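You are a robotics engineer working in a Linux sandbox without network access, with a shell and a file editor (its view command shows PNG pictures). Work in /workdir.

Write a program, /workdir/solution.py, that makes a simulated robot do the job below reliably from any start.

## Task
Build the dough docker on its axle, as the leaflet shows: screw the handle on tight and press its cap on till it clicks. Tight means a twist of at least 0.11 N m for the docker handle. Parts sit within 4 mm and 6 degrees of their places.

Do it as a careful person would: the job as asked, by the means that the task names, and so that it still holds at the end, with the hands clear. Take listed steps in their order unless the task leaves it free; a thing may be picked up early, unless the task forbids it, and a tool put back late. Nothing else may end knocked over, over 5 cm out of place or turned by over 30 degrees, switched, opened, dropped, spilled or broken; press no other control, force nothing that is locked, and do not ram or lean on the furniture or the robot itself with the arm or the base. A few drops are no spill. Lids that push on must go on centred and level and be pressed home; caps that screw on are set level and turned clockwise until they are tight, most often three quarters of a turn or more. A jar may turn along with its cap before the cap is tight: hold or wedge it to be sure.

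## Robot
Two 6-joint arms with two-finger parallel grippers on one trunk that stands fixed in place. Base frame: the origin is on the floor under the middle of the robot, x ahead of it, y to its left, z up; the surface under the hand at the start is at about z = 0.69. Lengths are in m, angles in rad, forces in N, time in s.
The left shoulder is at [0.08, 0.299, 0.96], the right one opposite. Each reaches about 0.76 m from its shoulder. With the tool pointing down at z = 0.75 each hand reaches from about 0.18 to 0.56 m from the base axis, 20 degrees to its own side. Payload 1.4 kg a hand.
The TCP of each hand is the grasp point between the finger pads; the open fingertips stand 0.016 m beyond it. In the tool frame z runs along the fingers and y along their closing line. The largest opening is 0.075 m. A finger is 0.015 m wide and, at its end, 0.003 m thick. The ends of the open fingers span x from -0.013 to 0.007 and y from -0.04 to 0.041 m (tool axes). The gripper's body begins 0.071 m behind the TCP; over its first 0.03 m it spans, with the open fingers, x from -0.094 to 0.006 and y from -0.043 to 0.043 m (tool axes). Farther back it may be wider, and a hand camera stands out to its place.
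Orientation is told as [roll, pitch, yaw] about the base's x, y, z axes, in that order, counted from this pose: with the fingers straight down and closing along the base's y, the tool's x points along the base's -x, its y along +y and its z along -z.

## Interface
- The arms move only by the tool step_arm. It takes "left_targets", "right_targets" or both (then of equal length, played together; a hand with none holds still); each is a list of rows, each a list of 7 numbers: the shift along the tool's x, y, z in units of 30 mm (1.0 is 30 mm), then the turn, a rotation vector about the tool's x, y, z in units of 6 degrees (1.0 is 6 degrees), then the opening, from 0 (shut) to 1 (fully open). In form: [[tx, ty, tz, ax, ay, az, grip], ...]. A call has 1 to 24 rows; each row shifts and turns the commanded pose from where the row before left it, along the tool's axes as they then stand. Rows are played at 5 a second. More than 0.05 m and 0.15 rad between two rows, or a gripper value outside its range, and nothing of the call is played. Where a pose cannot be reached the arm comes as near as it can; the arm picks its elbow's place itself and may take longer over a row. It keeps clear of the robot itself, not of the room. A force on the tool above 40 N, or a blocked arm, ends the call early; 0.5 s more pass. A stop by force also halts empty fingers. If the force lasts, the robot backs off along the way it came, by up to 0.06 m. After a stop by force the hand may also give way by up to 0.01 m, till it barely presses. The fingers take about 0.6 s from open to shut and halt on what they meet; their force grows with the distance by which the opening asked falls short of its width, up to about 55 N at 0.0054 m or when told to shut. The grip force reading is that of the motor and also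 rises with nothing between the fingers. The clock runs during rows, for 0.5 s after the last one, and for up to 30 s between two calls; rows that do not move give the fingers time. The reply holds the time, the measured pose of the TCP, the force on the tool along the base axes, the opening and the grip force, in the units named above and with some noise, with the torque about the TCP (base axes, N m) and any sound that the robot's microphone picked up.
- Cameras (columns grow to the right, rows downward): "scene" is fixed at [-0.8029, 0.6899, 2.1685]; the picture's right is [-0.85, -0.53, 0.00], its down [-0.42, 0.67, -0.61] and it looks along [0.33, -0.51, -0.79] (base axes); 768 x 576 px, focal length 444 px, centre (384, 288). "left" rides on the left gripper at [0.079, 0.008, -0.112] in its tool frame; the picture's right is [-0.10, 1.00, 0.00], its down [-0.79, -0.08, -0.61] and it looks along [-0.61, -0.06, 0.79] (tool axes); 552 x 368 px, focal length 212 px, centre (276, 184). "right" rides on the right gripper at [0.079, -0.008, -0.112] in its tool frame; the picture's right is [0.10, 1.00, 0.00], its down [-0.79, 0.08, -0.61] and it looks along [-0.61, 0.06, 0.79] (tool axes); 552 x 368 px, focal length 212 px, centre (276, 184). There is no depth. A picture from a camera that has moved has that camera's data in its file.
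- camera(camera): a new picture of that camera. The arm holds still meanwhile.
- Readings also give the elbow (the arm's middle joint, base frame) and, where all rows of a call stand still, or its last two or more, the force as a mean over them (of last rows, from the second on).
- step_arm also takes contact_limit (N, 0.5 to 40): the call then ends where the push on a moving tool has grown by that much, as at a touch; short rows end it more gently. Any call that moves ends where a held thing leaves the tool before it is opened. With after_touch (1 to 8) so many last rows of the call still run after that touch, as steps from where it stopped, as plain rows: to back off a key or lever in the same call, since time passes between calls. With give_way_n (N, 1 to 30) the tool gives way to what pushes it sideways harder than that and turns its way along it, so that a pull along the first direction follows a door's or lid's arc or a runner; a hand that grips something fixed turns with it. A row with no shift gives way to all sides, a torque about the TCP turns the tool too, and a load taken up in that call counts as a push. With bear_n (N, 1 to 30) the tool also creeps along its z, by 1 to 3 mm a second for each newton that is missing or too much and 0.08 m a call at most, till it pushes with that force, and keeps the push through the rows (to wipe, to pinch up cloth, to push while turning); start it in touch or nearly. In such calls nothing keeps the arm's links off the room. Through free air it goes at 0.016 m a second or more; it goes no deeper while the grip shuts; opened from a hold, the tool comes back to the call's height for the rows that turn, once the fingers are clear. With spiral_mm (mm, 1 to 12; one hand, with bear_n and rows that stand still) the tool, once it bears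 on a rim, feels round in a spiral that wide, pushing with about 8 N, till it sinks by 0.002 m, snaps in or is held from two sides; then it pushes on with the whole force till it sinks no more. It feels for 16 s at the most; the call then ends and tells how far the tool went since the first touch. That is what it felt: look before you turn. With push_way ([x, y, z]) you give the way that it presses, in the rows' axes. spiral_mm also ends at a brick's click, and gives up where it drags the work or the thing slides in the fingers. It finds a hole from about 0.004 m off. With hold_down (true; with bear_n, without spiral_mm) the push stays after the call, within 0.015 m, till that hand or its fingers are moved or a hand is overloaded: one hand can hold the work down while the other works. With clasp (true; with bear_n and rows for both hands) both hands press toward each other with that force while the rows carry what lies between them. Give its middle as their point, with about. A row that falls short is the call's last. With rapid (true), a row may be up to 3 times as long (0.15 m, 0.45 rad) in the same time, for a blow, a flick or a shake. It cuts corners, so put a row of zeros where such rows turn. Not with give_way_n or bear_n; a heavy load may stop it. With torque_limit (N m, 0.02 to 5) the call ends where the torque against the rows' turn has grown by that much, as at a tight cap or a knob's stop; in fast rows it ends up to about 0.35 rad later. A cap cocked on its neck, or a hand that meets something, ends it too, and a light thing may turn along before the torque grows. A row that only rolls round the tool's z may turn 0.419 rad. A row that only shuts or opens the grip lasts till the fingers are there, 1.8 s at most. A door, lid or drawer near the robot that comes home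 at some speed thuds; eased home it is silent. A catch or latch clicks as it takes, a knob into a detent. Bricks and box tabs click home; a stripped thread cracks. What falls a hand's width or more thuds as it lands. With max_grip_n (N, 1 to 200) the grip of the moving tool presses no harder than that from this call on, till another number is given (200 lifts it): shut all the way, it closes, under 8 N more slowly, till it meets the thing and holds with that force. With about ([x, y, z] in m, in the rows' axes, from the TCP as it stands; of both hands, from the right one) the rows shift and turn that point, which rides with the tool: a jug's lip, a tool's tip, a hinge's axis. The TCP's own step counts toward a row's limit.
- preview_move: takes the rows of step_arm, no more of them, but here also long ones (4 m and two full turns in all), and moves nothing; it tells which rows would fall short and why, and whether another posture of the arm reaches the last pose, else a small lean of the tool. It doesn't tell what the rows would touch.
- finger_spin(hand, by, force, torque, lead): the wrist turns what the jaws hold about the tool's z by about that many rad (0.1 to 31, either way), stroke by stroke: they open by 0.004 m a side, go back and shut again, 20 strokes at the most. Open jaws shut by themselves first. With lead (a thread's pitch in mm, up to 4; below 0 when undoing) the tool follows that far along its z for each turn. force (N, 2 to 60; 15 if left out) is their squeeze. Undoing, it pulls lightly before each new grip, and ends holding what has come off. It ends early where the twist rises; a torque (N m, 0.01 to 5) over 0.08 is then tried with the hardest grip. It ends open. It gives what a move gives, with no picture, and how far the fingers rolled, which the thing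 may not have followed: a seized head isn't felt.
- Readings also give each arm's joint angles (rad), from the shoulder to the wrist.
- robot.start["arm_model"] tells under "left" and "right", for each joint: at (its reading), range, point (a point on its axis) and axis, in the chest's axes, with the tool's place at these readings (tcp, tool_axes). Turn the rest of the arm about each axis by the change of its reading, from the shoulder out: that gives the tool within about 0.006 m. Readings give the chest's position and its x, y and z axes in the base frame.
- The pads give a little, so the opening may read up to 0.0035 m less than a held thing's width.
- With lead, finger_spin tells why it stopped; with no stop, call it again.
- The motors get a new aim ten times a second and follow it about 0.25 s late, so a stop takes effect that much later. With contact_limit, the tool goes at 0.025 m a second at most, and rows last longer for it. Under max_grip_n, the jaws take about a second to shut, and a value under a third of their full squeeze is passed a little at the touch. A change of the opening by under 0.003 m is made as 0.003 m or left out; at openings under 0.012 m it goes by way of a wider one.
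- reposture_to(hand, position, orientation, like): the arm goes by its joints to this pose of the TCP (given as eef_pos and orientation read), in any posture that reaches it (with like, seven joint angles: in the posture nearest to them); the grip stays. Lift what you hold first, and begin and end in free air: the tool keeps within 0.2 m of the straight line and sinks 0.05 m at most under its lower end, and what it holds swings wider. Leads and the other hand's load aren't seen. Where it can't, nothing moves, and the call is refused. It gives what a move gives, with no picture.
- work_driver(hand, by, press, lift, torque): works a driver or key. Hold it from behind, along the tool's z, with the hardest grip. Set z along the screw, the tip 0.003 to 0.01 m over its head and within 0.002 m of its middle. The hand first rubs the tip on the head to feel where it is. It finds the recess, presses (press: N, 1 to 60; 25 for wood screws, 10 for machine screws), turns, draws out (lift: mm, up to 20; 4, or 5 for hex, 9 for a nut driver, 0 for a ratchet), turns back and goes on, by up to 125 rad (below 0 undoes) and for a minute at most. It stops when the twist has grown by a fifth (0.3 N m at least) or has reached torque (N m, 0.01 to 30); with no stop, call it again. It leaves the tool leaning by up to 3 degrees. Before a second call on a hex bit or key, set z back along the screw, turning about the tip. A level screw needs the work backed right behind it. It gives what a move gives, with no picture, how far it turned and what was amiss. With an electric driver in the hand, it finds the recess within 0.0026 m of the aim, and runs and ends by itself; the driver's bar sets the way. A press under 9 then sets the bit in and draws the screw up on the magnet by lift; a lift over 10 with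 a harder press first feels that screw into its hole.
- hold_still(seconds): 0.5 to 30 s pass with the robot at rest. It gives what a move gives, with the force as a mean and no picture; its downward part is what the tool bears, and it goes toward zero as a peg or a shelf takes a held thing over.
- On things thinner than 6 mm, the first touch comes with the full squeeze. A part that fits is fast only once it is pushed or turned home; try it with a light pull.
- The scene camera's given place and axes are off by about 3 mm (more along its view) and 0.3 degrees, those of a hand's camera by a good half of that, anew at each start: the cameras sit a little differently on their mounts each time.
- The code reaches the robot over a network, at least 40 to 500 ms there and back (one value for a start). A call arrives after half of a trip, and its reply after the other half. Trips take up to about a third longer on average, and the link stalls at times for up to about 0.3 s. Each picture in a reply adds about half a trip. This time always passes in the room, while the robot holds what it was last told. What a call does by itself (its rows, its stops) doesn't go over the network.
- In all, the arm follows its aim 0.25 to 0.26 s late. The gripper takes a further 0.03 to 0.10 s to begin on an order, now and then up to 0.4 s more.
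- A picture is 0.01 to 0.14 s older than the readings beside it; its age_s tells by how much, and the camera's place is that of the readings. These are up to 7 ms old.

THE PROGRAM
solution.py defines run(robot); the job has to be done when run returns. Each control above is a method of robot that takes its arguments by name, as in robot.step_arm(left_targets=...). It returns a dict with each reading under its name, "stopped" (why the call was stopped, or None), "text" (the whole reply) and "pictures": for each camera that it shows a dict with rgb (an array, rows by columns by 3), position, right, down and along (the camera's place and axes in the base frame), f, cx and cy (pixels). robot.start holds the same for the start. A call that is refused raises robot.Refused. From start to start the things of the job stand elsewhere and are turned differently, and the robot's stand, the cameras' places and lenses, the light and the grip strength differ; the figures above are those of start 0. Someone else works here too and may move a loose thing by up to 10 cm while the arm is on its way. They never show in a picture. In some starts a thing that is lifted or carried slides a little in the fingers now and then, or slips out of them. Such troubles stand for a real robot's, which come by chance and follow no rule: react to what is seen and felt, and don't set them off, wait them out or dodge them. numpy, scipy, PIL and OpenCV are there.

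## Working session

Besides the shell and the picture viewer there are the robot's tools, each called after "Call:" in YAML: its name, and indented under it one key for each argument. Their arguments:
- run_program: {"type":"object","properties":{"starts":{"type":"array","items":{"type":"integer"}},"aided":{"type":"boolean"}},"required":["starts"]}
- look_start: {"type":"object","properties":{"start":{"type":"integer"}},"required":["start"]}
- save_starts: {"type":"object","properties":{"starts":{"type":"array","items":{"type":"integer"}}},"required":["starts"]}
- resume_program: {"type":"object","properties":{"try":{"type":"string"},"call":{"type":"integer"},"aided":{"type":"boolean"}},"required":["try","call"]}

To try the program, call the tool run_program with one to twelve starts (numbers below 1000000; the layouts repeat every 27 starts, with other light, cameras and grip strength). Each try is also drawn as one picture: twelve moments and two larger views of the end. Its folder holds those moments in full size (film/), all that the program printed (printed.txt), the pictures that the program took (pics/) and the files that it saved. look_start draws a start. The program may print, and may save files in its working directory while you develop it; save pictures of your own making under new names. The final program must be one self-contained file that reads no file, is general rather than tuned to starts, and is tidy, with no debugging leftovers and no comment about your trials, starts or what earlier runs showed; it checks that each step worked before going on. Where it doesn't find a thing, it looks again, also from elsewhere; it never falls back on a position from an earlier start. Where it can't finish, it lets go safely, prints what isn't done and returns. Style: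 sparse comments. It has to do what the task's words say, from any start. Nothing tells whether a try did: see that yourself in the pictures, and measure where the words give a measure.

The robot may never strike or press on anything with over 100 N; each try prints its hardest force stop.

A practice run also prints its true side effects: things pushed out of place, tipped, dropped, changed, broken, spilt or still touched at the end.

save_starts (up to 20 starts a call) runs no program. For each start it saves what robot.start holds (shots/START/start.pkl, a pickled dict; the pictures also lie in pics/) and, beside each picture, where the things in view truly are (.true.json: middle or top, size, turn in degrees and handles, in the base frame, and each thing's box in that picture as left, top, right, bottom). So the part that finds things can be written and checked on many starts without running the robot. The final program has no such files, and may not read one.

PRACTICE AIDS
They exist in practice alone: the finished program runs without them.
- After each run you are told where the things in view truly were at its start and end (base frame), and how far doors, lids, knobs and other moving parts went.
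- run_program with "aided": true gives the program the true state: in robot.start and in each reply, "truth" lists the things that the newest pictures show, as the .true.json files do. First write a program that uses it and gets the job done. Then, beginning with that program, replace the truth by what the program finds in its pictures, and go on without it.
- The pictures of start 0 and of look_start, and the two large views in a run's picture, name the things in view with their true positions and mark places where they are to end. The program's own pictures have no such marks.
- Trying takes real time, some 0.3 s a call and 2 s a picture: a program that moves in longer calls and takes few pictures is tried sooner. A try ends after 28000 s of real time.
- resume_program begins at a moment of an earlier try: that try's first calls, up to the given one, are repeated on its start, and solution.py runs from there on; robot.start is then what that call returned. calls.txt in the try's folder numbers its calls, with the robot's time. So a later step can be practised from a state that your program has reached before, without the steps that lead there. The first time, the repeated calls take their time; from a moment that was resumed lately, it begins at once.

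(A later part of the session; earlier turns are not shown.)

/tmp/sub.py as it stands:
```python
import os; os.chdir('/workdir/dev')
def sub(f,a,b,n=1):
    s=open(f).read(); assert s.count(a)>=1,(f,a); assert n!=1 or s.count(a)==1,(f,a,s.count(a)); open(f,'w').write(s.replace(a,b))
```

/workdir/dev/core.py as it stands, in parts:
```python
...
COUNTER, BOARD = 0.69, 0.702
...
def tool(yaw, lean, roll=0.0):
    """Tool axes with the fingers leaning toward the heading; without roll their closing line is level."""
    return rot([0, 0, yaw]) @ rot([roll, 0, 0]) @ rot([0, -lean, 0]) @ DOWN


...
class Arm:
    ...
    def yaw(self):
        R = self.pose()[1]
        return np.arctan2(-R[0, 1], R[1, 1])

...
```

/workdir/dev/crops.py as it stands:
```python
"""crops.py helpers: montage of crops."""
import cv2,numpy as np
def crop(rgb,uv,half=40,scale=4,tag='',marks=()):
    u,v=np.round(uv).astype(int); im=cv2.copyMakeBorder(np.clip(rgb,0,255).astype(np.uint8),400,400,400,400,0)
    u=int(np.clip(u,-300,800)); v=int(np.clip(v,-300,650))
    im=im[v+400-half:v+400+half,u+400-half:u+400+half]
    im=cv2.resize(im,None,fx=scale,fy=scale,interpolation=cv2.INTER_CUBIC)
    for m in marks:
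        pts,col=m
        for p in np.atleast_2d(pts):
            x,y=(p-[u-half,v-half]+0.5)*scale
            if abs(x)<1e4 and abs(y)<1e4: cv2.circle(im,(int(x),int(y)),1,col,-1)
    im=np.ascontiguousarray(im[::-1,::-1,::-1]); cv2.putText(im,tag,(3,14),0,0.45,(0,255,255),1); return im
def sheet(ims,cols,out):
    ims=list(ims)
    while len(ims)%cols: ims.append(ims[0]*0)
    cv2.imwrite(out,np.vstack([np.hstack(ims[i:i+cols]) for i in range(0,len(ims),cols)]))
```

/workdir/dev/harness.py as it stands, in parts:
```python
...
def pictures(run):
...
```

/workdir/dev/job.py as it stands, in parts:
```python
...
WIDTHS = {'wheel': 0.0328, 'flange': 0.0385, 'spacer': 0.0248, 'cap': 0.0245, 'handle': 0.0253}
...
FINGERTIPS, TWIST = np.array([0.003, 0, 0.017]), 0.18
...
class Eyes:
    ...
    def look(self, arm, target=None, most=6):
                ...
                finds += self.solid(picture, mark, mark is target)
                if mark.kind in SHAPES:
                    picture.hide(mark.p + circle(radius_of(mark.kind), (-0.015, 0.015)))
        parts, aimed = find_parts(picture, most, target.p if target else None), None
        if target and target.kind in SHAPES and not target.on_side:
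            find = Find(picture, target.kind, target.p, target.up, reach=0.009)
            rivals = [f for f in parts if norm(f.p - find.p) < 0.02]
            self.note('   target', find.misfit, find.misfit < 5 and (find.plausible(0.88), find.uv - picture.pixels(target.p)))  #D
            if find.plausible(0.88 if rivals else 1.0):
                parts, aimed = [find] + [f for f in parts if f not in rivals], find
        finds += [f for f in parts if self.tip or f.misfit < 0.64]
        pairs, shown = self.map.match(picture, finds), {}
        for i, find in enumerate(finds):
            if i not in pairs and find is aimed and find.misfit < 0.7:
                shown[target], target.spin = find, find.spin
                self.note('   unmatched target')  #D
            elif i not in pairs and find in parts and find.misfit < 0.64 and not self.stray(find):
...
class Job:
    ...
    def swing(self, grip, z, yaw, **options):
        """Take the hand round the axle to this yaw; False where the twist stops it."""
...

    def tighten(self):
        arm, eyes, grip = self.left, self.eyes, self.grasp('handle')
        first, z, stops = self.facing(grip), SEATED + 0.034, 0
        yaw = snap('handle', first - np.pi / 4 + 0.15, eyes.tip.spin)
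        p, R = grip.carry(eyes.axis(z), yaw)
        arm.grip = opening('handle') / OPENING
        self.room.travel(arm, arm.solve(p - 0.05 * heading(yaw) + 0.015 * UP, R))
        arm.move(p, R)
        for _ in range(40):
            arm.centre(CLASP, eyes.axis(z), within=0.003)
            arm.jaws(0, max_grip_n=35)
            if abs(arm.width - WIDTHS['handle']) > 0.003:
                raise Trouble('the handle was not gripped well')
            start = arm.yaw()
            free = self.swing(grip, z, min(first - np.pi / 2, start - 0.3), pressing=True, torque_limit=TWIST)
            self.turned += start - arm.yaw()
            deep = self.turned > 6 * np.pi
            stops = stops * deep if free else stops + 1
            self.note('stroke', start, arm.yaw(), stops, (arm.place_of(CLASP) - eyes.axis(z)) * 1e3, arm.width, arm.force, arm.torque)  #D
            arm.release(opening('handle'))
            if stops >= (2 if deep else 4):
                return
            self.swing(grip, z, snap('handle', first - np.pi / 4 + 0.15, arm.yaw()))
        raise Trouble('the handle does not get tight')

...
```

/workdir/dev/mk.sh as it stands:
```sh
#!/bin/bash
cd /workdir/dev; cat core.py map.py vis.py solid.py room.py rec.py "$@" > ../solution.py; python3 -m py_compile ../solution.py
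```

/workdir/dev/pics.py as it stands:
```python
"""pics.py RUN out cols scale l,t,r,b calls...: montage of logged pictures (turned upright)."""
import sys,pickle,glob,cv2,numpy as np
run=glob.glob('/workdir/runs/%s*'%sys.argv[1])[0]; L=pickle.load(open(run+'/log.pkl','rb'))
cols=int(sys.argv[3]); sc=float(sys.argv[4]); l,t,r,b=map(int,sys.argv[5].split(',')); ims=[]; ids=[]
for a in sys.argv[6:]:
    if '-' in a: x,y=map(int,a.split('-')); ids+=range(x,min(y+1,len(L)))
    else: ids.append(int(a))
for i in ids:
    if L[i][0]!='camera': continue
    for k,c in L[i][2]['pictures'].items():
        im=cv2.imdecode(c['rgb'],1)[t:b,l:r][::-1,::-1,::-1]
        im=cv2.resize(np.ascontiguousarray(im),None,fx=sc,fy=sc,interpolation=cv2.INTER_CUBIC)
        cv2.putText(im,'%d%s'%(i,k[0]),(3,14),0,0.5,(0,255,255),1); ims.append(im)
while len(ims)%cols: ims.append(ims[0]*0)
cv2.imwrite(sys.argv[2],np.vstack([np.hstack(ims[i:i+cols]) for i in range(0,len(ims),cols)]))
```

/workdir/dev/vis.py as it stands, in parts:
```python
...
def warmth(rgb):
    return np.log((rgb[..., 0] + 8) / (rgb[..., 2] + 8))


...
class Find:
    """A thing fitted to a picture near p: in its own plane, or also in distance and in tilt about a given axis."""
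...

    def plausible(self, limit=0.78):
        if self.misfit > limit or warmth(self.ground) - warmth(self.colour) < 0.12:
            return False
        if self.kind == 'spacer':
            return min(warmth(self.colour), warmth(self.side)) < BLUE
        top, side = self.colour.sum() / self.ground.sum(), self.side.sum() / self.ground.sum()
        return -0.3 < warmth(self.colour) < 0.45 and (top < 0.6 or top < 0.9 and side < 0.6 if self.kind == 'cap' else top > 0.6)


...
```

```bash
cd /workdir; for x in 15:806 16:771 24:739 24:761 15:538 24:298; do s=${x%:*}; n=${x#*:}; echo == $x; grep -n -B6 -A8 "^\[$n\] TROUBLE" runs/036_start$s/notes.txt | cut -d- -f2- | cut -c1-170 | sed 's/  */ /g'; done; for s in 15 16 24; do grep "mark cap" runs/036_start$s/notes.txt; done
```

```text
== 15:806
[800] target 0.6618 (np.True_, array([1.9248, 8.6399]))
[800] look left 1 1 3.3575
[805] land (-0.7 -2.2 2.1) (-0.7 -2.4 2.0) (1.7 -1.1 -0.9) (1.4 -0.3 -0.4) (1.0 -1.6 -0.1) (1.5 -1.3 0.3) (2.2 -2.1 0.1) (1.9 -2.2 -0.2) (3.3 -1.7 0.6) (1.7 -1.4 1.4) (2.
[805] landed [-2.6742 -0.0687 -1.0467] tip -0.1 [-0.5 2.1 6.3] TRUE cap d=[-5.9 10.4 -0.2] yaw -168.0 tilt 0
[806] target 0.6977 (np.True_, array([ 2.8842, 13.3437]))
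[806] look left 1 1 0.4395
703:[806] TROUBLE the cap is not where it was
[808] plan cap [ 0.3991 -0.0621 0.7078] 0.022 ('left', -0.8185, 0.45)
[810] target 0.6926 (np.True_, array([-0.5184, -0.4926]))
[810] look left 1 1 0.0129
[815] land slant 0.46 drift -0.02 (1.0 -13.5 23.7) (0.9 -1.6 11.1) 8.2/4,0/0.5/[-6.3] 7.0/15,0/5.5/[-0.6] 6.8/19,0/6.6/[0.1]
[815] landed [-2.7655 0.8805 -1.0161] tip -0.1 [-1.9 2.1 6.6] TRUE cap d=[ 1.5 2. -0.2] yaw -168.0 tilt 0
[816] target 0.7104 (np.True_, array([ 1.1504, -1.5772]))
[816] look left 1 1 1.3638
[816] touch -0.064
== 16:771
[766] look left 3 2 0.8143
[766] seated [0.4606 0.0919 0.9423] 0.2427 TRUE handle d=[1.6 1.9 0.3] yaw 15.0 tilt 0
[766] plan cap [ 0.4078 -0.03 0.708 ] 0.0163 ('right', 2.1002, 0.35)
[771] solid block 0.54 [-3.3 -0.6]
[771] target 0.7162 (np.True_, array([ -7.765 , -13.7775]))
[771] look right 3 1 0.9983
709:[771] TROUBLE the cap is not where it was
[771] plan cap [ 0.4191 -0.0382 0.7082] 0.0218 ('left', -0.7553, 0.45)
[776] solid block 0.6509 [ 2.2 -8.5]
[776] target 0.6834 (np.True_, array([ 3.0733, -0.184 ]))
[776] look left 2 1 1.6286
[781] land (-0.2 -3.4 -2.2) (-0.2 2.4 -1.0) (0.8 -0.4 -1.6) (0.8 -0.5 0.0) (0.5 0.2 -1.3) (0.3 -0.1 -1.2) (1.3 0.1 -0.4) (0.8 -0.1 0.0) (0.8 -0.6 -0.6) (1.7 -0.5 -0.7) (0
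[781] landed [-1.4144 1.145 -0.9531] tip 0.3 [-1.5 1.4 6.8] TRUE flange d=[ -38.2 -126.6 -70.8] yaw -106.0 tilt 0
[782] target 0.7701 (np.True_, array([ 2.1714, -0.2071]))
[782] look left 1 1 1.1892
== 24:739
[730] look left 1 1 0.5043
[738] land (-0.7 1.1 -1.0) (1.2 -2.2 -0.5) (2.1 -2.3 -2.9) (1.9 -2.7 -0.2) (0.9 -1.5 -1.7) (0.9 -1.6 -1.2) (0.3 -0.3 -1.5) (0.2 -0.9 -0.7) (0.6 -1.3 -0.5) (0.2 -1.4 -1.3)
[738] landed [-0.4324 -2.137 3.5881] tip 4.8 [0.1 0.7 3.6] TRUE cap d=[-2.3 0.4 -0.3] yaw 104.0 tilt 0
[739] solid block 0.6633 [-1.5 2.8]
[739] target 0.8052 (np.False_, array([-3.1156, 0.5863]))
[739] look left 0 0 
615:[739] TROUBLE the cap is not where it was
[741] search cap [0.4925 0.1423 0.702 ]
[747] new cap [0.4933 0.1435 0.708 ] 0.4979
[747] look right 1 1 0.0
[747] plan cap [0.4933 0.1435 0.708 ] 0.0131 ('left', 1.0932, -0.45)
[752] solid block 0.6611 [ 1. -6.2]
[752] target 0.6264 (np.True_, array([-0.0541, -1.9121]))
[752] look left 1 1 0.929
[760] land slant 0.52 drift -0.47 (4.0 -5.2 10.8) (0.7 0.2 -0.4) 18.2/6,-5/1.9/[1.1] 15.1/6,-5/1.2/[-0.7] 12.5/6,-6/0.4/[-0.2] 12.2/9,-6/2.3/[0.6] 12.1/15,-8/2.9/[0.7] 12
== 24:761
[752] look left 1 1 0.929
[760] land slant 0.52 drift -0.47 (4.0 -5.2 10.8) (0.7 0.2 -0.4) 18.2/6,-5/1.9/[1.1] 15.1/6,-5/1.2/[-0.7] 12.5/6,-6/0.4/[-0.2] 12.2/9,-6/2.3/[0.6] 12.1/15,-8/2.9/[0.7] 12
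[760] landed [ 1.4639 -2.3373 3.3263] tip 5.3 [-3.7 0.8 3.1] TRUE cap d=[-2.5 0. 0. ] yaw 104.0 tilt 0
[761] solid block 0.6633 [-1.7 5.5]
[761] target 0.8141 (np.False_, array([-3.082 , 1.8677]))
[761] look left 0 0 
628:[761] TROUBLE the cap is not where it was
[763] search cap [0.4925 0.1421 0.702 ]
[768] new cap [0.4934 0.1431 0.708 ] 0.4909
[768] look right 1 1 0.0
[768] plan cap [0.4934 0.1431 0.708 ] 0.0094 ('left', -1.9475, 0.7)
[768] slide plan [0.4934 0.1431 0.708 ] 0.022 ('left', array([ 0.0402, -0.6679, -0.7432]), array([ 0. , 0.09, -0. ]))
[773] target 0.7325 (np.True_, array([-0.1649, 0.6497]))
[773] look left 1 1 0.4073
[775] solid block 0.656 [14.7 -2.2]
== 15:538
[534] plan spacer [ 0.5709 -0.0174 0.706 ] 0.0126 ('right', 1.4652, 0.7)
[534] plan spacer [ 0.5667 -0.0084 0.706 ] 0.0117 ('right', 1.4822, 0.7)
[534] plan spacer [ 0.5465 -0.0819 0.706 ] 0.022 ('right', 0.4214, 0.35)
[538] solid block 0.5672 [-4.7 1.7]
[538] target 0.9303 (False, array([-16.298 , 5.8363]))
[538] look right 1 1 1.7885
512:[538] TROUBLE the spacer is not where it was
[538] plan spacer [ 0.5709 -0.0175 0.706 ] 0.0125 ('right', 1.4652, 0.7)
[538] plan spacer [ 0.5667 -0.0084 0.706 ] 0.0117 ('right', 1.4822, 0.7)
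[541] solid block 0.4996 [0.4 0.2]
[541] target 0.5873 (np.True_, array([-0.7611, 0.8113]))
[541] look right 2 2 0.7861
[552] land slant 0.39 drift -0.35 (-2.0 -6.8 11.4) (-0.1 4.9 0.9) (0.0 -0.4 0.1) 18.4/3,-5/0.3/[-0.6] 18.3/11,-14/0.4/[-0.6] 14.6/11,-20/0.7/[-1.6] 14.0/5,-4/0.7/[2.8] 7.
[552] landed [ 0.8214 -0.3677 1.1305] tip 0.1 [-0.6 -1.1 5.7] TRUE ring d=[2.4 3.1 0. ] yaw -56.0 tilt 0
[553] target 0.5498 (np.True_, array([1.0867, 0.3232]))
== 24:298
[295] stacked wheel 0.0 TRUE wheel d=[-2.7 -3.2 0. ] yaw -88.0 tilt 0
[295] plan spacer [ 0.5052 -0.045 0.706 ] 0.0206 ('left', -0.6593, 0.38)
[298] solid handle 0.3611 [-0.4 -0.3]
[298] target 0.931 (False, array([9.4005, 5.2233]))
[298] new spacer [0.554 0.034 0.706] 0.6116
[298] look left 6 4 0.2611
292:[298] TROUBLE the spacer is not where it was
[298] plan spacer [ 0.4388 -0.1247 0.7061] 0.022 ('left', -0.8424, 0.48)
[300] solid handle 0.3586 [1.2 0.2]
[300] target 0.5777 (np.True_, array([ 1.3342, -0.6691]))
[300] look left 3 3 0.9145
[306] land slant 0.39 drift 0.02 (-0.3 -8.7 22.0) (-0.4 0.0 12.5) 7.5/3,0/4.4/[-5.6] 7.2/7,0/3.7/[-0.0] 7.2/13,0/5.2/[-0.1] 7.0/18,0/5.6/[-0.1]
[306] landed [-0.3353 -0.5508 0.9067] tip 0.0 [-1.7 3.3 5.6] TRUE ring d=[-4.9 -3.9 0. ] yaw 114.0 tilt 0
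[307] solid handle 0.4505 [2. 0.1]
[307] target 0.663 (np.True_, array([ 1.7361, -0.4385]))
[35] mark cap 10 [ 0.3992 -0.0612  0.708 ] 0.0 TRUE ring d=[-79.8  38.8   2. ] yaw 80.0 tilt 0
[35] mark cap 9 [ 0.4178 -0.0416  0.7081] 0.0 TRUE ring d=[-33.2 -57.6   2.1] yaw -29.0 tilt 0
[36] mark cap 5 [0.4907 0.1376 0.708 ] 0.0 TRUE ring d=[-28.3 107.6   2. ] yaw -56.0 tilt 0
```

```bash
cd /workdir; python3 dev/pics.py 036_start24 /tmp/v151.png 2 1.2 0,0,552,368 730 739 752 761; sed -n 606,613p runs/036_start24/notes.txt | cut -c1-700 | sed 's/  */ /g'; grep "^\[760\] land " runs/036_start24/notes.txt
```

```text
[727] plan cap [0.4924 0.1424 0.7077] 0.018 ('left', 1.0902, -0.45)
[730] solid block 0.6552 [ 7.1 -2.2]
[730] target 0.6593 (np.True_, array([-0.4283, 0.5804]))
[730] look left 1 1 0.5043
[738] land (-0.7 1.1 -1.0) (1.2 -2.2 -0.5) (2.1 -2.3 -2.9) (1.9 -2.7 -0.2) (0.9 -1.5 -1.7) (0.9 -1.6 -1.2) (0.3 -0.3 -1.5) (0.2 -0.9 -0.7) (0.6 -1.3 -0.5) (0.2 -1.4 -1.3) (2.0 -0.5 0.0) (-1.1 -1.8 -1.0) (1.2 -0.5 0.3) (1.6 0.6 -2.4) (1.6 0.1 0.4) (-1.2 -0.5 -0.9) (1.2 -1.3 -0.8) (1.3 -0.9 -1.1) (0.7 -1.0 -1.8) (0.6 -0.9 -0.8) (1.9 -1.3 -1.1) (0.9 -1.7 -1.2) (-0.7 -1.0 -0.6) (2.6 0.0 1.0) (-1.9 -0.0 1.2) slant 0.53 drift -0.48 (-2.6 -5.0 9.5) (-0.4 -0.6 1.1) 17.5/0,5/1.3/[0.7] 14.6/0,5/1.2/[-0.6] 13.0/3,1/0.8/[-0.3] 12.7/9,-4/2.5/[-0.1] 12.2/11,-2/2.9/[0.8] 12.1/15,-2/3.6/[0.6]
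[738] landed [-0.4324 -2.137 3.5881] tip 4.8 [0.1 0.7 3.6] TRUE cap d=[-2.3 0.4 -0.3] yaw 104.0 tilt 0
[739] solid block 0.6633 [-1.5 2.8]
[739] target 0.8052 (np.False_, array([-3.1156, 0.5863]))
[760] land slant 0.52 drift -0.47 (4.0 -5.2 10.8) (0.7 0.2 -0.4) 18.2/6,-5/1.9/[1.1] 15.1/6,-5/1.2/[-0.7] 12.5/6,-6/0.4/[-0.2] 12.2/9,-6/2.3/[0.6] 12.1/15,-8/2.9/[0.7] 12.0/18,-5/3.1/[1.1]
```

View /tmp/v151.png

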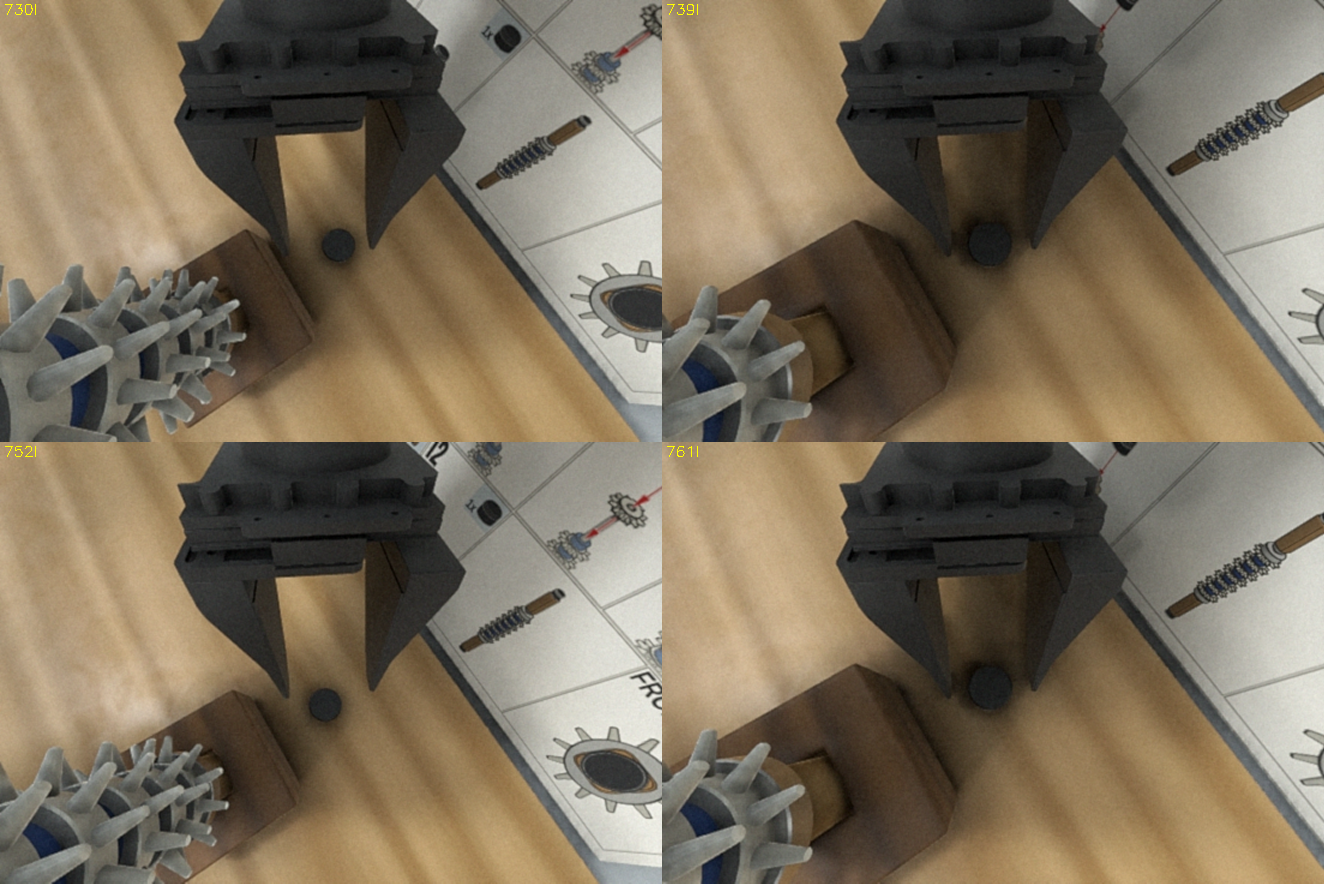

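```bash
cd /workdir; cat dev/replay.py; cat dev/harness.py | head -50; cat /tmp/t62.py | head -40
```

```text
"""replay.py RUN [upto]: runs solution.py against the logged replies (as long as the calls agree)."""
import sys,pickle,numpy as np,cv2
class End(BaseException): pass
class Replay:
    class Refused(Exception): pass
    def __init__(s,run,upto=1e9):
        s.L=pickle.load(open(run+'/log.pkl','rb')); s.start=s.L[0][2]; s.i=0; s.upto=upto; s.extra=0
    def __getattr__(s,n):
        def kind(n,kw):
            if n!='step_arm': return n
            side='left' if 'left_targets' in kw else 'right'
            return side+('move' if np.abs(np.array(kw[side+'_targets'])[:,:6]).max()>0 else 'jaws')
        def g(**kw):
            want=kind(n,kw)
            if s.i+1>=len(s.L) or s.i>=s.upto: raise End('end of log')
            if want.endswith('move') and kind(*s.L[s.i+1][:2])!=want:
                s.extra=s.__dict__.get('extra',0)+1
                if s.extra>12: raise End('diverged at %d'%s.i)
                return [r for m,k,r in s.L[1:s.i+1] if m=='step_arm'][-1]
            s.extra=0; s.i+=1
            while kind(*s.L[s.i][:2])!=want and kind(*s.L[s.i][:2]).endswith('move'): s.i+=1
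            m,k,r=s.L[s.i]
            if kind(m,k)!=want: raise End('call %d differs: %s, logged %s'%(s.i,want,kind(m,k)))
            r=dict(r)
            if r.get('pictures'): r['pictures']={a:dict(c,rgb=cv2.imdecode(c['rgb'],1)) for a,c in r['pictures'].items()}
            return r
        return g
def load(src='/workdir/solution.py'):
    G={'__name__':'sol'}; exec(compile(open(src).read(),src,'exec'),G); G['Rec'].save=lambda s:None; return G
if __name__=='__main__':
    import os,glob
    run=glob.glob('/workdir/runs/%s*'%sys.argv[1])[0]; os.chdir('/tmp'); G=load()
    try: G['run'](Replay(run,int(sys.argv[2]) if len(sys.argv)>2 else 1e9))
    except End as e: print(e)
"""Pictures of a logged run with a map fitted to them and tied to the truth."""
import sys,pickle,glob,os,time
sys.path.insert(0,'/workdir/dev')
from crops import *
exec(''.join(open('/workdir/dev/%s.py'%n).read() for n in('core','map','vis','solid')))
NM={'pin wheel':'wheel','spacer ring':'spacer','end flange':'flange','handle cap':'cap','docker handle':'handle','docker axle':'axle'}
np.set_printoptions(precision=4,suppress=True,linewidth=200)
class Rb: pass
def pictures(run):
    L=pickle.load(open(glob.glob('/workdir/runs/%s*'%run)[0]+'/log.pkl','rb'))
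    rb=Rb(); rb.start=L[0][2]; arms=[Arm(rb,'left'),Arm(rb,'right')]; out=[]
    for i,(n,kw,r) in enumerate(L):
        if n=='camera' and kw['camera']!='scene':
            a=arms[kw['camera']=='right']; c=r['pictures'][a.side]
            rb.camera=lambda camera:{'pictures':{camera:dict(c,rgb=cv2.imdecode(c['rgb'],1))}}
            p=a.shoot(); p.i=i; p.width=a.width; p.truth=[dict(t,kind=NM[t['name']]) for t in r.get('truth') or [] if t['name'] in NM]; out.append(p)
        elif n!='start' and 'left_eef_pos' in r or n!='start' and 'right_eef_pos' in r:
            for a in arms:
                if a.side+'_targets' in kw or kw.get('hand')==a.side: a.read(r)
    return arms,out
def calibrated(run):
    f='/tmp/cal_%s.pkl'%run; arms,P=pictures(run)
    if os.path.exists(f): th=pickle.load(open(f,'rb'))
    else:
        M=Map(arms)
        for p in P:
            p.place()
            for t in p.truth:
                c=np.array(t['centre'])
                if t['kind'] in SHAPES and c[2]<0.712 and not any(norm(m.p-c)<0.0015 for m in M.marks):
                    for m in M.marks:
                        if norm(m.p-c)<0.015: m.here=False
                    c[2]=BOARD+SHAPES[t['kind']][2]/2; M.add(t['kind'],c,(4e-4,4e-4,2e-4))
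            F=[f for f in find_parts(p) if p.width>0.045 or norm(f.uv-p.pixels(p.tcp))>45]
            for k,m in M.match(p,F).items(): p.seen.append((m,F[k].uv,0.15+0.6*F[k].misfit))
            M.pictures.append(p); M.adjust(2)
        M.adjust(3); th=[a.theta for a in arms]; pickle.dump(th,open(f,'wb'))
    for a,t in zip(arms,th): a.theta=t
    for p in P: p.place()
    return arms,P
def outline(p,f):
    if isinstance(f,Outline): return f.samples[:,:2],(255,0,0)
    pts=[]
    for c in f.layers:
        m=cv2.resize(c,None,fx=4,fy=4)>0.5; e=m&~cv2.erode(m.astype(np.uint8),np.ones((3,3))).astype(bool)
        pts.append((np.argwhere(e)[::7,::-1]+0.5)/4-0.5+f.patch.uv[0,0])
    return np.vstack(pts),(255,0,0)
import sys; sys.path.insert(0,'/workdir/dev')
from harness import *
run=sys.argv[1]
arms,P=calibrated(run)
rng=np.random.default_rng(0)
for p in P:
    for t in p.truth:
        if 80<t['tilt']<100 and t['centre'][2]<0.725 and p.shows(np.array(t['centre'])) and norm(t['centre']-p.p)<0.45 and p.width>0.04 and p.tcp[2]>0.78:
            c=np.array(t['centre']); t0=time.time()
            f=Outline(p,t['kind'],c+np.r_[rng.normal(size=2)*0.002,0],ON_SIDE,0.008)
            ax=t.get('axes')
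            print(p.i,t['kind'],'d %.2f'%norm(c-p.p),'misfit %.2f'%f.misfit,(f.p-c)*1e3,'spin %.0f'%np.degrees(wrap(f.spin)),'yaw',t['yaw'],'%.1fs'%(time.time()-t0))
print(t)
```

```bash
cd /workdir; cat > /tmp/t65.py <<'E'
import sys; sys.path.insert(0,'/workdir/dev')
from harness import *
for run in sys.argv[1:]:
    arms,P=pictures(run)
    for p in P:
        if p.width>0.04 and p.tcp[2]<0.79 and abs(p.width-0.047)<0.003:
            for off in (0,1):
                tip=p.tcp+p.tool@[0.0005,0,0.0135]
                c=np.r_[tip[:2],BOARD+0.006] if p.tcp[2]>0.74 else tip
                if off: c=c+p.tool[:,0]*[1,1,0]*0.03
                f=Find(p,'cap',c,reach=0.009)
                if f.misfit<5: print(run,p.i,'NEG' if off else 'pos','z%.3f'%p.tcp[2],'misfit %.2f top %.2f side %.2f dwarm %.2f warm %.2f'%(f.misfit,f.colour.sum()/f.ground.sum(),f.side.sum()/f.ground.sum(),warmth(f.ground)-warmth(f.colour),warmth(f.colour)),f.plausible(1.0))
E
python3 /tmp/t65.py 036_start24 036_start15 036_start16 031_start20 031_start47 036_start14 | sort -k3,3 -s | cut -c5-
```

```text
start24 730 NEG z0.765 misfit 0.82 top 0.93 side 0.99 dwarm -0.01 warm 0.54 False
start24 739 NEG z0.717 misfit 0.92 top 0.76 side 0.78 dwarm 0.02 warm 0.51 False
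start24 752 NEG z0.771 misfit 0.88 top 0.96 side 1.04 dwarm 0.07 warm 0.49 False
start24 761 NEG z0.717 misfit 0.91 top 0.97 side 0.93 dwarm 0.07 warm 0.47 False
start24 786 NEG z0.775 misfit 0.75 top 1.10 side 1.00 dwarm 0.07 warm 0.53 False
start24 793 NEG z0.719 misfit 0.76 top 1.04 side 1.01 dwarm 0.05 warm 0.56 False
start15 800 NEG z0.776 misfit 0.75 top 1.12 side 1.18 dwarm 0.06 warm 0.51 False
start15 806 NEG z0.720 misfit 0.80 top 1.27 side 1.29 dwarm 0.06 warm 0.50 False
start15 810 NEG z0.777 misfit 0.72 top 0.98 side 0.97 dwarm 0.02 warm 0.54 False
start15 816 NEG z0.721 misfit 0.80 top 1.25 side 1.29 dwarm 0.05 warm 0.50 False
start16 771 NEG z0.775 misfit 0.84 top 0.84 side 0.92 dwarm -0.03 warm 0.56 False
start16 776 NEG z0.776 misfit 0.77 top 1.09 side 1.06 dwarm 0.05 warm 0.59 False
start16 782 NEG z0.718 misfit 0.78 top 1.11 side 1.10 dwarm 0.08 warm 0.59 False
start20 798 NEG z0.784 misfit 0.79 top 0.95 side 1.10 dwarm -0.01 warm 0.54 False
start20 806 NEG z0.724 misfit 0.85 top 1.01 side 1.25 dwarm 0.05 warm 0.52 False
start20 814 NEG z0.724 misfit 0.87 top 0.64 side 0.88 dwarm 0.07 warm 0.44 False
start20 827 NEG z0.778 misfit 0.81 top 0.97 side 0.95 dwarm -0.01 warm 0.51 False
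start20 832 NEG z0.779 misfit 0.80 top 0.99 side 0.95 dwarm 0.01 warm 0.47 False
start20 837 NEG z0.724 misfit 0.83 top 0.78 side 0.79 dwarm 0.00 warm 0.48 False
start47 776 NEG z0.771 misfit 0.88 top 1.27 side 0.73 dwarm 0.08 warm 0.52 False
start47 784 NEG z0.717 misfit 0.92 top 1.04 side 0.66 dwarm 0.07 warm 0.55 False
start47 815 NEG z0.778 misfit 0.84 top 1.08 side 1.10 dwarm 0.05 warm 0.60 False
start47 826 NEG z0.723 misfit 0.90 top 0.93 side 1.06 dwarm 0.04 warm 0.60 False
start14 913 NEG z0.785 misfit 0.80 top 0.97 side 0.93 dwarm 0.01 warm 0.62 False
start14 923 NEG z0.726 misfit 0.82 top 0.29 side 0.89 dwarm 0.44 warm 0.19 True
start24 730 pos z0.765 misfit 0.67 top 0.53 side 0.64 dwarm 0.51 warm 0.00 True
start24 739 pos z0.717 misfit 0.82 top 0.81 side 0.90 dwarm 0.52 warm 0.00 False
start24 752 pos z0.771 misfit 0.66 top 0.55 side 0.70 dwarm 0.56 warm -0.02 True
start24 761 pos z0.717 misfit 0.80 top 0.77 side 0.64 dwarm 0.52 warm 0.00 False
start24 786 pos z0.775 misfit 0.67 top 0.47 side 0.37 dwarm 0.59 warm -0.05 True
start24 793 pos z0.719 misfit 0.65 top 0.49 side 0.37 dwarm 0.54 warm -0.02 True
start15 800 pos z0.776 misfit 0.71 top 0.97 side 0.95 dwarm 0.02 warm 0.53 False
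start15 806 pos z0.720 misfit 0.57 top 0.55 side 0.33 dwarm 0.58 warm -0.02 True
start15 810 pos z0.777 misfit 0.59 top 0.47 side 0.36 dwarm 0.61 warm -0.06 True
start15 816 pos z0.721 misfit 0.60 top 0.48 side 0.36 dwarm 0.59 warm -0.05 True
start16 771 pos z0.775 misfit 0.58 top 0.74 side 0.28 dwarm 0.56 warm -0.04 True
start16 776 pos z0.776 misfit 0.71 top 0.45 side 0.34 dwarm 0.56 warm 0.04 True
start16 782 pos z0.718 misfit 0.75 top 0.44 side 0.32 dwarm 0.55 warm 0.04 True
start20 798 pos z0.784 misfit 0.60 top 0.47 side 0.41 dwarm 0.65 warm -0.09 True
start20 806 pos z0.724 misfit 0.70 top 0.50 side 0.40 dwarm 0.57 warm -0.04 True
start20 814 pos z0.724 misfit 0.71 top 0.49 side 0.40 dwarm 0.59 warm -0.06 True
start20 827 pos z0.778 misfit 0.56 top 0.42 side 0.34 dwarm 0.58 warm -0.09 True
start20 832 pos z0.779 misfit 0.52 top 0.51 side 0.29 dwarm 0.56 warm -0.10 True
start20 837 pos z0.724 misfit 0.63 top 0.50 side 0.32 dwarm 0.52 warm -0.07 True
start47 776 pos z0.771 misfit 0.71 top 0.56 side 0.52 dwarm 0.54 warm 0.05 True
start47 784 pos z0.717 misfit 0.82 top 0.73 side 0.76 dwarm 0.50 warm 0.05 False
start47 815 pos z0.778 misfit 0.63 top 0.53 side 0.34 dwarm 0.57 warm 0.05 True
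start47 826 pos z0.723 misfit 0.75 top 0.57 side 0.36 dwarm 0.51 warm 0.08 True
start14 913 pos z0.785 misfit 0.50 top 0.46 side 0.33 dwarm 0.65 warm 0.02 True
start14 923 pos z0.726 misfit 0.69 top 0.41 side 0.32 dwarm 0.61 warm 0.06 True
```

```bash
cd /workdir/dev; PYTHONPATH=/tmp python3 - <<'E'
from sub import *
sub('vis.py','def plausible(self, limit=0.78):','def plausible(self, limit=0.78, expected=False):')
sub('vis.py','''        return -0.3 < warmth(self.colour) < 0.45 and (top < 0.6 or top < 0.9 and side < 0.6 if self.kind == 'cap' else top > 0.6)
''','''        dark = top < 0.6 or top < 0.9 and (side < 0.6 or expected)
        return -0.3 < warmth(self.colour) < 0.45 and (dark if self.kind == 'cap' else top > 0.6)
''')
sub('job.py','if find.plausible(0.88 if rivals else 1.0):','if find.plausible(0.88 if rivals else 1.0, expected=not rivals):')
sub('job.py','''    def tighten(self):
        arm''','''    def tighten(self):
        """Turn the handle by quarter turns until the twist stops the hand, and stops a short trial stroke too."""
        arm''')
sub('job.py','''            free = self.swing(grip, z, min(first - np.pi / 2, start - 0.3), pressing=True, torque_limit=TWIST)
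            self.turned += start - arm.yaw()
            deep = self.turned > 6 * np.pi
            stops = stops * deep if free else stops + 1
''','''            goal = start - 0.4 if stops else min(first - np.pi / 2, start - 0.3)
            # A handle that stays behind wedges the jaws apart.
            free = self.swing(grip, z, goal, pressing=True, torque_limit=TWIST) and arm.width < WIDTHS['handle'] + 0.0018
            self.turned += start - arm.yaw()
            stops = 0 if free else stops + 1
''')
sub('job.py','''            if stops >= (2 if deep else 4):''','''            if stops >= (2 if self.turned > 6 * np.pi else 4):''')
E
./mk.sh job.py
```

```text
(no output)
```

Call:
run_program:
  starts: [62,64,75,71,80,59,74,77,73,78,93,56]
  aided: true

```text
start 62: the program ran to its end; ended at 2024 s after 791 calls; force stops 0; side effects: none; picture: runs/037_start62/film.png
truly, at the start (base frame, m): end flange middle [0.254, 0.175, 0.706], turned -90.0 degrees; pin wheel middle [0.49, 0.227, 0.706], turned 62.0 degrees; spacer ring middle [0.469, 0.03, 0.706], turned -56.0 degrees; pin wheel middle [0.563, 0.419, 0.701], turned -125.0 degrees; spacer ring middle [0.459, -0.04, 0.706], turned -22.0 degrees; pin wheel middle [0.274, 0.446, 0.706], turned 34.0 degrees; spacer ring middle [0.474, -0.11, 0.706], turned 12.0 degrees; pin wheel middle [0.251, 0.351, 0.706], turned -52.0 degrees; spacer ring middle [0.346, 0.004, 0.706], turned 150.0 degrees; pin wheel middle [0.384, 0.365, 0.706], turned 63.0 degrees; spacer ring middle [0.379, -0.05, 0.706], turned 80.0 degrees; pin wheel middle [0.37, 0.533, 0.706], turned 89.0 degrees; spacer ring middle [0.394, -0.12, 0.706], turned 114.0 degrees; pin wheel middle [0.37, 0.214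, 0.706], turned -139.0 degrees; end flange middle [0.254, 0.095, 0.706], turned 148.0 degrees; docker handle middle [0.434, -0.185, 0.737], turned -90.0 degrees
truly, at the end (base frame, m): end flange middle [0.358, 0.14, 0.779], turned -66.0 degrees; pin wheel middle [0.358, 0.14, 0.805], turned 32.0 degrees; pin wheel middle [0.359, 0.14, 0.889], turned -178.0 degrees; pin wheel middle [0.359, 0.14, 0.856], turned 60.0 degrees; pin wheel middle [0.359, 0.14, 0.872], turned -31.0 degrees; pin wheel middle [0.359, 0.14, 0.822], turned 0.0 degrees; pin wheel middle [0.359, 0.14, 0.839], turned -30.0 degrees; pin wheel middle [0.359, 0.14, 0.788], turned -122.0 degrees; end flange middle [0.359, 0.14, 0.898], turned 170.0 degrees; docker handle middle [0.359, 0.14, 0.942], turned 18.0 degrees; handle cap middle [0.359, 0.14, 0.975], turned -47.0 degrees; floured tray middle [0.459, -0.502, 0.707], turned -89.0 degrees; docker axle middle [0.359, 0.14, 0.81], turned -90.0 degrees

start 64: the simulator could not run this start; take another

start 75: the program ran to its end; ended at 2496 s after 1001 calls; force stops 0; side effects: none; picture: runs/037_start75/film.png
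truly, at the start (base frame, m): end flange middle [0.354, 0.025, 0.706], turned -90.0 degrees; pin wheel middle [0.336, 0.189, 0.706], turned 172.0 degrees; spacer ring middle [0.569, -0.12, 0.706], turned -56.0 degrees; pin wheel middle [0.543, 0.047, 0.706], turned -80.0 degrees; spacer ring middle [0.559, -0.19, 0.706], turned -22.0 degrees; pin wheel middle [0.452, 0.397, 0.706], turned 174.0 degrees; spacer ring middle [0.574, -0.26, 0.706], turned 12.0 degrees; pin wheel middle [0.38, 0.308, 0.706], turned 102.0 degrees; spacer ring middle [0.422, -0.092, 0.706], turned 82.0 degrees; pin wheel middle [0.484, 0.215, 0.706], turned 63.0 degrees; spacer ring middle [0.479, -0.2, 0.706], turned 80.0 degrees; pin wheel middle [0.653, 0.312, 0.705], turned -59.0 degrees; spacer ring middle [0.494, -0.27, 0.706], turned 114.0 degrees; pin wheel middle [0.298, 0.104, 0.706], turned -30.0 degrees; end flange middle [0.354, -0.055, 0.706], turned 148.0 degrees; docker handle middle [0.534, -0.335, 0.737], turned -90.0 degrees
truly, at the end (base frame, m): end flange middle [0.459, -0.01, 0.779], turned -91.0 degrees; pin wheel middle [0.458, -0.01, 0.839], turned 150.0 degrees; pin wheel middle [0.459, -0.01, 0.788], turned -31.0 degrees; pin wheel middle [0.459, -0.01, 0.872], turned 122.0 degrees; spacer ring middle [0.459, -0.01, 0.881], turned 50.0 degrees; pin wheel middle [0.459, -0.01, 0.856], turned 58.0 degrees; pin wheel middle [0.459, -0.01, 0.822], turned 28.0 degrees; pin wheel middle [0.459, -0.01, 0.889], turned -88.0 degrees; spacer ring middle [0.459, -0.01, 0.864], turned -155.0 degrees; pin wheel middle [0.459, -0.01, 0.805], turned -31.0 degrees; end flange middle [0.459, -0.01, 0.898], turned 154.0 degrees; docker handle middle [0.459, -0.01, 0.942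], turned 6.0 degrees; handle cap middle [0.459, -0.01, 0.975], turned -82.0 degrees

start 71: the simulator could not run this start; take another

start 80: the program ran to its end; ended at 2106 s after 862 calls; force stops 0; side effects: none; picture: runs/037_start80/film.png
truly, at the start (base frame, m): end flange middle [0.354, 0.175, 0.706], turned -90.0 degrees; pin wheel middle [0.48, 0.265, 0.706], turned 8.0 degrees; spacer ring middle [0.569, 0.03, 0.706], turned -56.0 degrees; pin wheel middle [0.34, 0.251, 0.706], turned -40.0 degrees; spacer ring middle [0.559, -0.04, 0.706], turned -22.0 degrees; pin wheel middle [0.591, 0.225, 0.706], turned 94.0 degrees; spacer ring middle [0.574, -0.11, 0.706], turned 12.0 degrees; pin wheel middle [0.521, 0.55, 0.706], turned 168.0 degrees; spacer ring middle [0.512, 0.128, 0.706], turned -82.0 degrees; pin wheel middle [0.507, 0.36, 0.706], turned 129.0 degrees; spacer ring middle [0.479, -0.05, 0.706], turned 80.0 degrees; pin wheel middle [0.632, 0.515, 0.706], turned -178.0 degrees; spacer ring middle [0.494, -0.12, 0.706], turned 114.0 degrees; pin wheel middle [0.373, 0.425, 0.706], turned -53.0 degrees; end flange middle [0.354, 0.095, 0.706], turned 148.0 degrees; docker handle middle [0.534, -0.185, 0.737], turned -90.0 degrees
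truly, at the end (base frame, m): end flange middle [0.459, 0.14, 0.779], turned -118.0 degrees; pin wheel middle [0.459, 0.14, 0.788], turned -30.0 degrees; pin wheel middle [0.459, 0.14, 0.822], turned -121.0 degrees; pin wheel middle [0.459, 0.14, 0.805], turned 59.0 degrees; pin wheel middle [0.459, 0.139, 0.889], turned 91.0 degrees; pin wheel middle [0.459, 0.139, 0.839], turned 89.0 degrees; pin wheel middle [0.459, 0.139, 0.872], turned 121.0 degrees; pin wheel middle [0.459, 0.139, 0.856], turned -121.0 degrees; end flange middle [0.459, 0.139, 0.898], turned 148.0 degrees; docker handle middle [0.459, 0.14, 0.942], turned 24.0 degrees; handle cap middle [0.459, 0.14, 0.975], turned -2.0 degrees; docker axle middle [0.459, 0.14, 0.81], turned -90.0 degrees; floured tray middle [0.553, -0.503, 0.707], turned -88.0 degrees

start 59: the program ran to its end; ended at 2262 s after 958 calls; force stops 0; side effects: none; picture: runs/037_start59/film.png
truly, at the start (base frame, m): end flange middle [0.304, 0.175, 0.706], turned -90.0 degrees; pin wheel middle [0.564, 0.284, 0.706], turned 18.0 degrees; spacer ring middle [0.519, 0.03, 0.706], turned -56.0 degrees; pin wheel middle [0.553, 0.4, 0.706], turned -122.0 degrees; spacer ring middle [0.509, -0.04, 0.706], turned -22.0 degrees; pin wheel middle [0.406, 0.462, 0.706], turned -53.0 degrees; spacer ring middle [0.524, -0.11, 0.706], turned 12.0 degrees; pin wheel middle [0.424, 0.236, 0.706], turned 5.0 degrees; spacer ring middle [0.373, 0.028, 0.706], turned 30.0 degrees; pin wheel middle [0.356, 0.367, 0.706], turned -155.0 degrees; spacer ring middle [0.429, -0.05, 0.706], turned 80.0 degrees; pin wheel middle [0.463, 0.552, 0.706], turned -168.0 degrees; spacer ring middle [0.444, -0.12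, 0.706], turned 114.0 degrees; pin wheel middle [0.316, 0.253, 0.706], turned 74.0 degrees; end flange middle [0.304, 0.095, 0.706], turned 148.0 degrees; docker handle middle [0.484, -0.185, 0.737], turned -90.0 degrees
truly, at the end (base frame, m): end flange middle [0.409, 0.14, 0.898], turned -82.0 degrees; pin wheel middle [0.408, 0.14, 0.805], turned -31.0 degrees; pin wheel middle [0.409, 0.14, 0.839], turned -177.0 degrees; pin wheel middle [0.409, 0.14, 0.855], turned -123.0 degrees; pin wheel middle [0.409, 0.14, 0.788], turned 2.0 degrees; pin wheel middle [0.409, 0.14, 0.822], turned 150.0 degrees; pin wheel middle [0.408, 0.14, 0.872], turned 119.0 degrees; pin wheel middle [0.409, 0.14, 0.889], turned 45.0 degrees; end flange middle [0.409, 0.14, 0.779], turned 153.0 degrees; docker handle middle [0.409, 0.14, 0.942], turned 110.0 degrees; handle cap middle [0.409, 0.14, 0.975], turned 22.0 degrees; docker axle middle [0.409, 0.14, 0.81], turned -91.0 degrees; floured tray middle [0.516, -0.528, 0.707], turned -88.0 degrees

start 74: the program ran to its end; ended at 2425 s after 987 calls; force stops 0; side effects: none; picture: runs/037_start74/film.png
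truly, at the start (base frame, m): end flange middle [0.304, 0.175, 0.706], turned -90.0 degrees; pin wheel middle [0.376, 0.24, 0.706], turned 0.0 degrees; spacer ring middle [0.519, 0.03, 0.706], turned -56.0 degrees; pin wheel middle [0.588, 0.433, 0.706], turned 20.0 degrees; spacer ring middle [0.509, -0.04, 0.706], turned -22.0 degrees; pin wheel middle [0.585, 0.514, 0.706], turned 170.0 degrees; spacer ring middle [0.524, -0.11, 0.706], turned 12.0 degrees; pin wheel middle [0.236, 0.251, 0.706], turned -90.0 degrees; spacer ring middle [0.396, 0.034, 0.706], turned -153.0 degrees; pin wheel middle [0.398, 0.377, 0.706], turned 166.0 degrees; spacer ring middle [0.429, -0.05, 0.706], turned 80.0 degrees; pin wheel middle [0.357, 0.54, 0.706], turned 56.0 degrees; spacer ring middle [0.444, -0.12, 0.706], turned 114.0 degrees; pin wheel middle [0.282, 0.376, 0.706], turned -42.0 degrees; end flange middle [0.304, 0.095, 0.706], turned 148.0 degrees; docker handle middle [0.484, -0.185, 0.737], turned -90.0 degrees
truly, at the end (base frame, m): end flange middle [0.409, 0.14, 0.779], turned -86.0 degrees; pin wheel middle [0.409, 0.14, 0.788], turned -30.0 degrees; pin wheel middle [0.409, 0.14, 0.822], turned -29.0 degrees; pin wheel middle [0.409, 0.14, 0.856], turned 90.0 degrees; pin wheel middle [0.409, 0.14, 0.872], turned -119.0 degrees; pin wheel middle [0.409, 0.14, 0.805], turned 120.0 degrees; pin wheel middle [0.409, 0.14, 0.839], turned -29.0 degrees; pin wheel middle [0.409, 0.14, 0.889], turned -60.0 degrees; end flange middle [0.409, 0.14, 0.898], turned 153.0 degrees; docker handle middle [0.409, 0.14, 0.942], turned 20.0 degrees; handle cap middle [0.409, 0.14, 0.975], turned -37.0 degrees; floured tray middle [0.496, -0.528, 0.707], turned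 -90.0 degrees; docker axle middle [0.409, 0.14, 0.81], turned -90.0 degrees

start 77: the program ran to its end; ended at 2174 s after 922 calls; force stops 0; side effects: none; picture: runs/037_start77/film.png
truly, at the start (base frame, m): end flange middle [0.354, 0.175, 0.706], turned -90.0 degrees; pin wheel middle [0.579, 0.345, 0.706], turned 74.0 degrees; spacer ring middle [0.569, 0.03, 0.706], turned -56.0 degrees; pin wheel middle [0.594, 0.533, 0.706], turned -114.0 degrees; spacer ring middle [0.559, -0.04, 0.706], turned -22.0 degrees; pin wheel middle [0.558, 0.228, 0.706], turned 175.0 degrees; spacer ring middle [0.574, -0.11, 0.706], turned 12.0 degrees; pin wheel middle [0.487, 0.556, 0.706], turned 96.0 degrees; spacer ring middle [0.489, 0.025, 0.706], turned 46.0 degrees; pin wheel middle [0.484, 0.365, 0.706], turned 63.0 degrees; spacer ring middle [0.479, -0.05, 0.706], turned 80.0 degrees; pin wheel middle [0.377, 0.506, 0.706], turned -34.0 degrees; spacer ring middle [0.494, -0.12, 0.706], turned 114.0 degrees; pin wheel middle [0.345, 0.397, 0.706], turned 51.0 degrees; end flange middle [0.354, 0.095, 0.706], turned 148.0 degrees; docker handle middle [0.534, -0.185, 0.737], turned -90.0 degrees
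truly, at the end (base frame, m): end flange middle [0.459, 0.14, 0.898], turned -111.0 degrees; pin wheel middle [0.459, 0.14, 0.805], turned 31.0 degrees; pin wheel middle [0.459, 0.14, 0.855], turned 176.0 degrees; pin wheel middle [0.459, 0.14, 0.788], turned 151.0 degrees; pin wheel middle [0.459, 0.14, 0.872], turned 29.0 degrees; pin wheel middle [0.459, 0.14, 0.839], turned 3.0 degrees; pin wheel middle [0.459, 0.14, 0.822], turned -123.0 degrees; pin wheel middle [0.459, 0.14, 0.889], turned -3.0 degrees; end flange middle [0.458, 0.14, 0.779], turned 135.0 degrees; docker handle middle [0.459, 0.14, 0.942], turned 24.0 degrees; handle cap middle [0.459, 0.14, 0.975], turned -51.0 degrees; docker axle middle [0.459, 0.14, 0.81], turned -90.0 degrees

start 73: the simulator could not run this start; take another

start 78: the simulator could not run this start; take another

start 93: the program ran to its end; ended at 1960 s after 862 calls; force stops 0; side effects: none; picture: runs/037_start93/film.png
truly, at the start (base frame, m): end flange middle [0.254, 0.225, 0.706], turned -90.0 degrees; pin wheel middle [0.481, 0.341, 0.706], turned -160.0 degrees; spacer ring middle [0.469, 0.08, 0.706], turned -56.0 degrees; pin wheel middle [0.246, 0.465, 0.706], turned -57.0 degrees; spacer ring middle [0.459, 0.01, 0.706], turned -22.0 degrees; pin wheel middle [0.513, 0.531, 0.706], turned 25.0 degrees; spacer ring middle [0.474, -0.06, 0.706], turned 12.0 degrees; pin wheel middle [0.523, 0.443, 0.706], turned 174.0 degrees; spacer ring middle [0.397, 0.068, 0.706], turned -27.0 degrees; pin wheel middle [0.349, 0.428, 0.706], turned -21.0 degrees; spacer ring middle [0.379, 0.0, 0.706], turned 80.0 degrees; pin wheel middle [0.339, 0.547, 0.706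], turned 73.0 degrees; spacer ring middle [0.394, -0.07, 0.706], turned 114.0 degrees; pin wheel middle [0.2, 0.344, 0.706], turned -20.0 degrees; end flange middle [0.254, 0.145, 0.706], turned 148.0 degrees; docker handle middle [0.434, -0.135, 0.737], turned -90.0 degrees
truly, at the end (base frame, m): end flange middle [0.359, 0.19, 0.898], turned -131.0 degrees; pin wheel middle [0.359, 0.19, 0.788], turned 151.0 degrees; pin wheel middle [0.359, 0.19, 0.872], turned -62.0 degrees; pin wheel middle [0.359, 0.19, 0.856], turned -61.0 degrees; pin wheel middle [0.359, 0.19, 0.822], turned 118.0 degrees; pin wheel middle [0.359, 0.19, 0.805], turned -91.0 degrees; pin wheel middle [0.359, 0.189, 0.839], turned 4.0 degrees; pin wheel middle [0.359, 0.19, 0.889], turned 0.0 degrees; end flange middle [0.359, 0.189, 0.779], turned 170.0 degrees; docker handle middle [0.359, 0.19, 0.942], turned 25.0 degrees; handle cap middle [0.359, 0.19, 0.975], turned 98.0 degrees; docker axle middle [0.359, 0.19, 0.81], turned -90.0 degrees; floured tray middle [0.449, -0.464, 0.707], turned -90.0 degrees; long wooden board middle [0.359, 0.19, 0.718], turned -90.0 degrees

start 56: the program ran to its end; ended at 2238 s after 972 calls; force stops 0; side effects: none; picture: runs/037_start56/film.png
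truly, at the start (base frame, m): end flange middle [0.354, 0.075, 0.706], turned -90.0 degrees; pin wheel middle [0.399, 0.238, 0.706], turned -7.0 degrees; spacer ring middle [0.569, -0.07, 0.706], turned -56.0 degrees; pin wheel middle [0.572, 0.115, 0.706], turned -24.0 degrees; spacer ring middle [0.559, -0.14, 0.706], turned -22.0 degrees; pin wheel middle [0.376, 0.319, 0.706], turned -63.0 degrees; spacer ring middle [0.574, -0.21, 0.706], turned 12.0 degrees; pin wheel middle [0.552, 0.406, 0.706], turned -74.0 degrees; spacer ring middle [0.516, -0.061, 0.706], turned 167.0 degrees; pin wheel middle [0.484, 0.265, 0.706], turned 63.0 degrees; spacer ring middle [0.479, -0.15, 0.706], turned 80.0 degrees; pin wheel middle [0.449, 0.423, 0.706], turned 23.0 degrees; spacer ring middle [0.494, -0.22, 0.706], turned 114.0 degrees; pin wheel middle [0.283, 0.163, 0.706], turned -143.0 degrees; end flange middle [0.354, -0.005, 0.706], turned 148.0 degrees; docker handle middle [0.534, -0.285, 0.737], turned -90.0 degrees
truly, at the end (base frame, m): end flange middle [0.459, 0.041, 0.779], turned -100.0 degrees; pin wheel middle [0.459, 0.04, 0.805], turned -28.0 degrees; pin wheel middle [0.459, 0.041, 0.788], turned -64.0 degrees; pin wheel middle [0.459, 0.04, 0.855], turned -120.0 degrees; spacer ring middle [0.459, 0.04, 0.864], turned 25.0 degrees; pin wheel middle [0.459, 0.04, 0.872], turned -121.0 degrees; pin wheel middle [0.459, 0.04, 0.839], turned 33.0 degrees; pin wheel middle [0.459, 0.04, 0.889], turned -31.0 degrees; spacer ring middle [0.459, 0.04, 0.881], turned -152.0 degrees; pin wheel middle [0.459, 0.04, 0.822], turned -180.0 degrees; end flange middle [0.459, 0.04, 0.898], turned 145.0 degrees; docker handle middle [0.459, 0.04, 0.942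], turned 14.0 degrees; handle cap middle [0.459, 0.04, 0.975], turned -155.0 degrees
```

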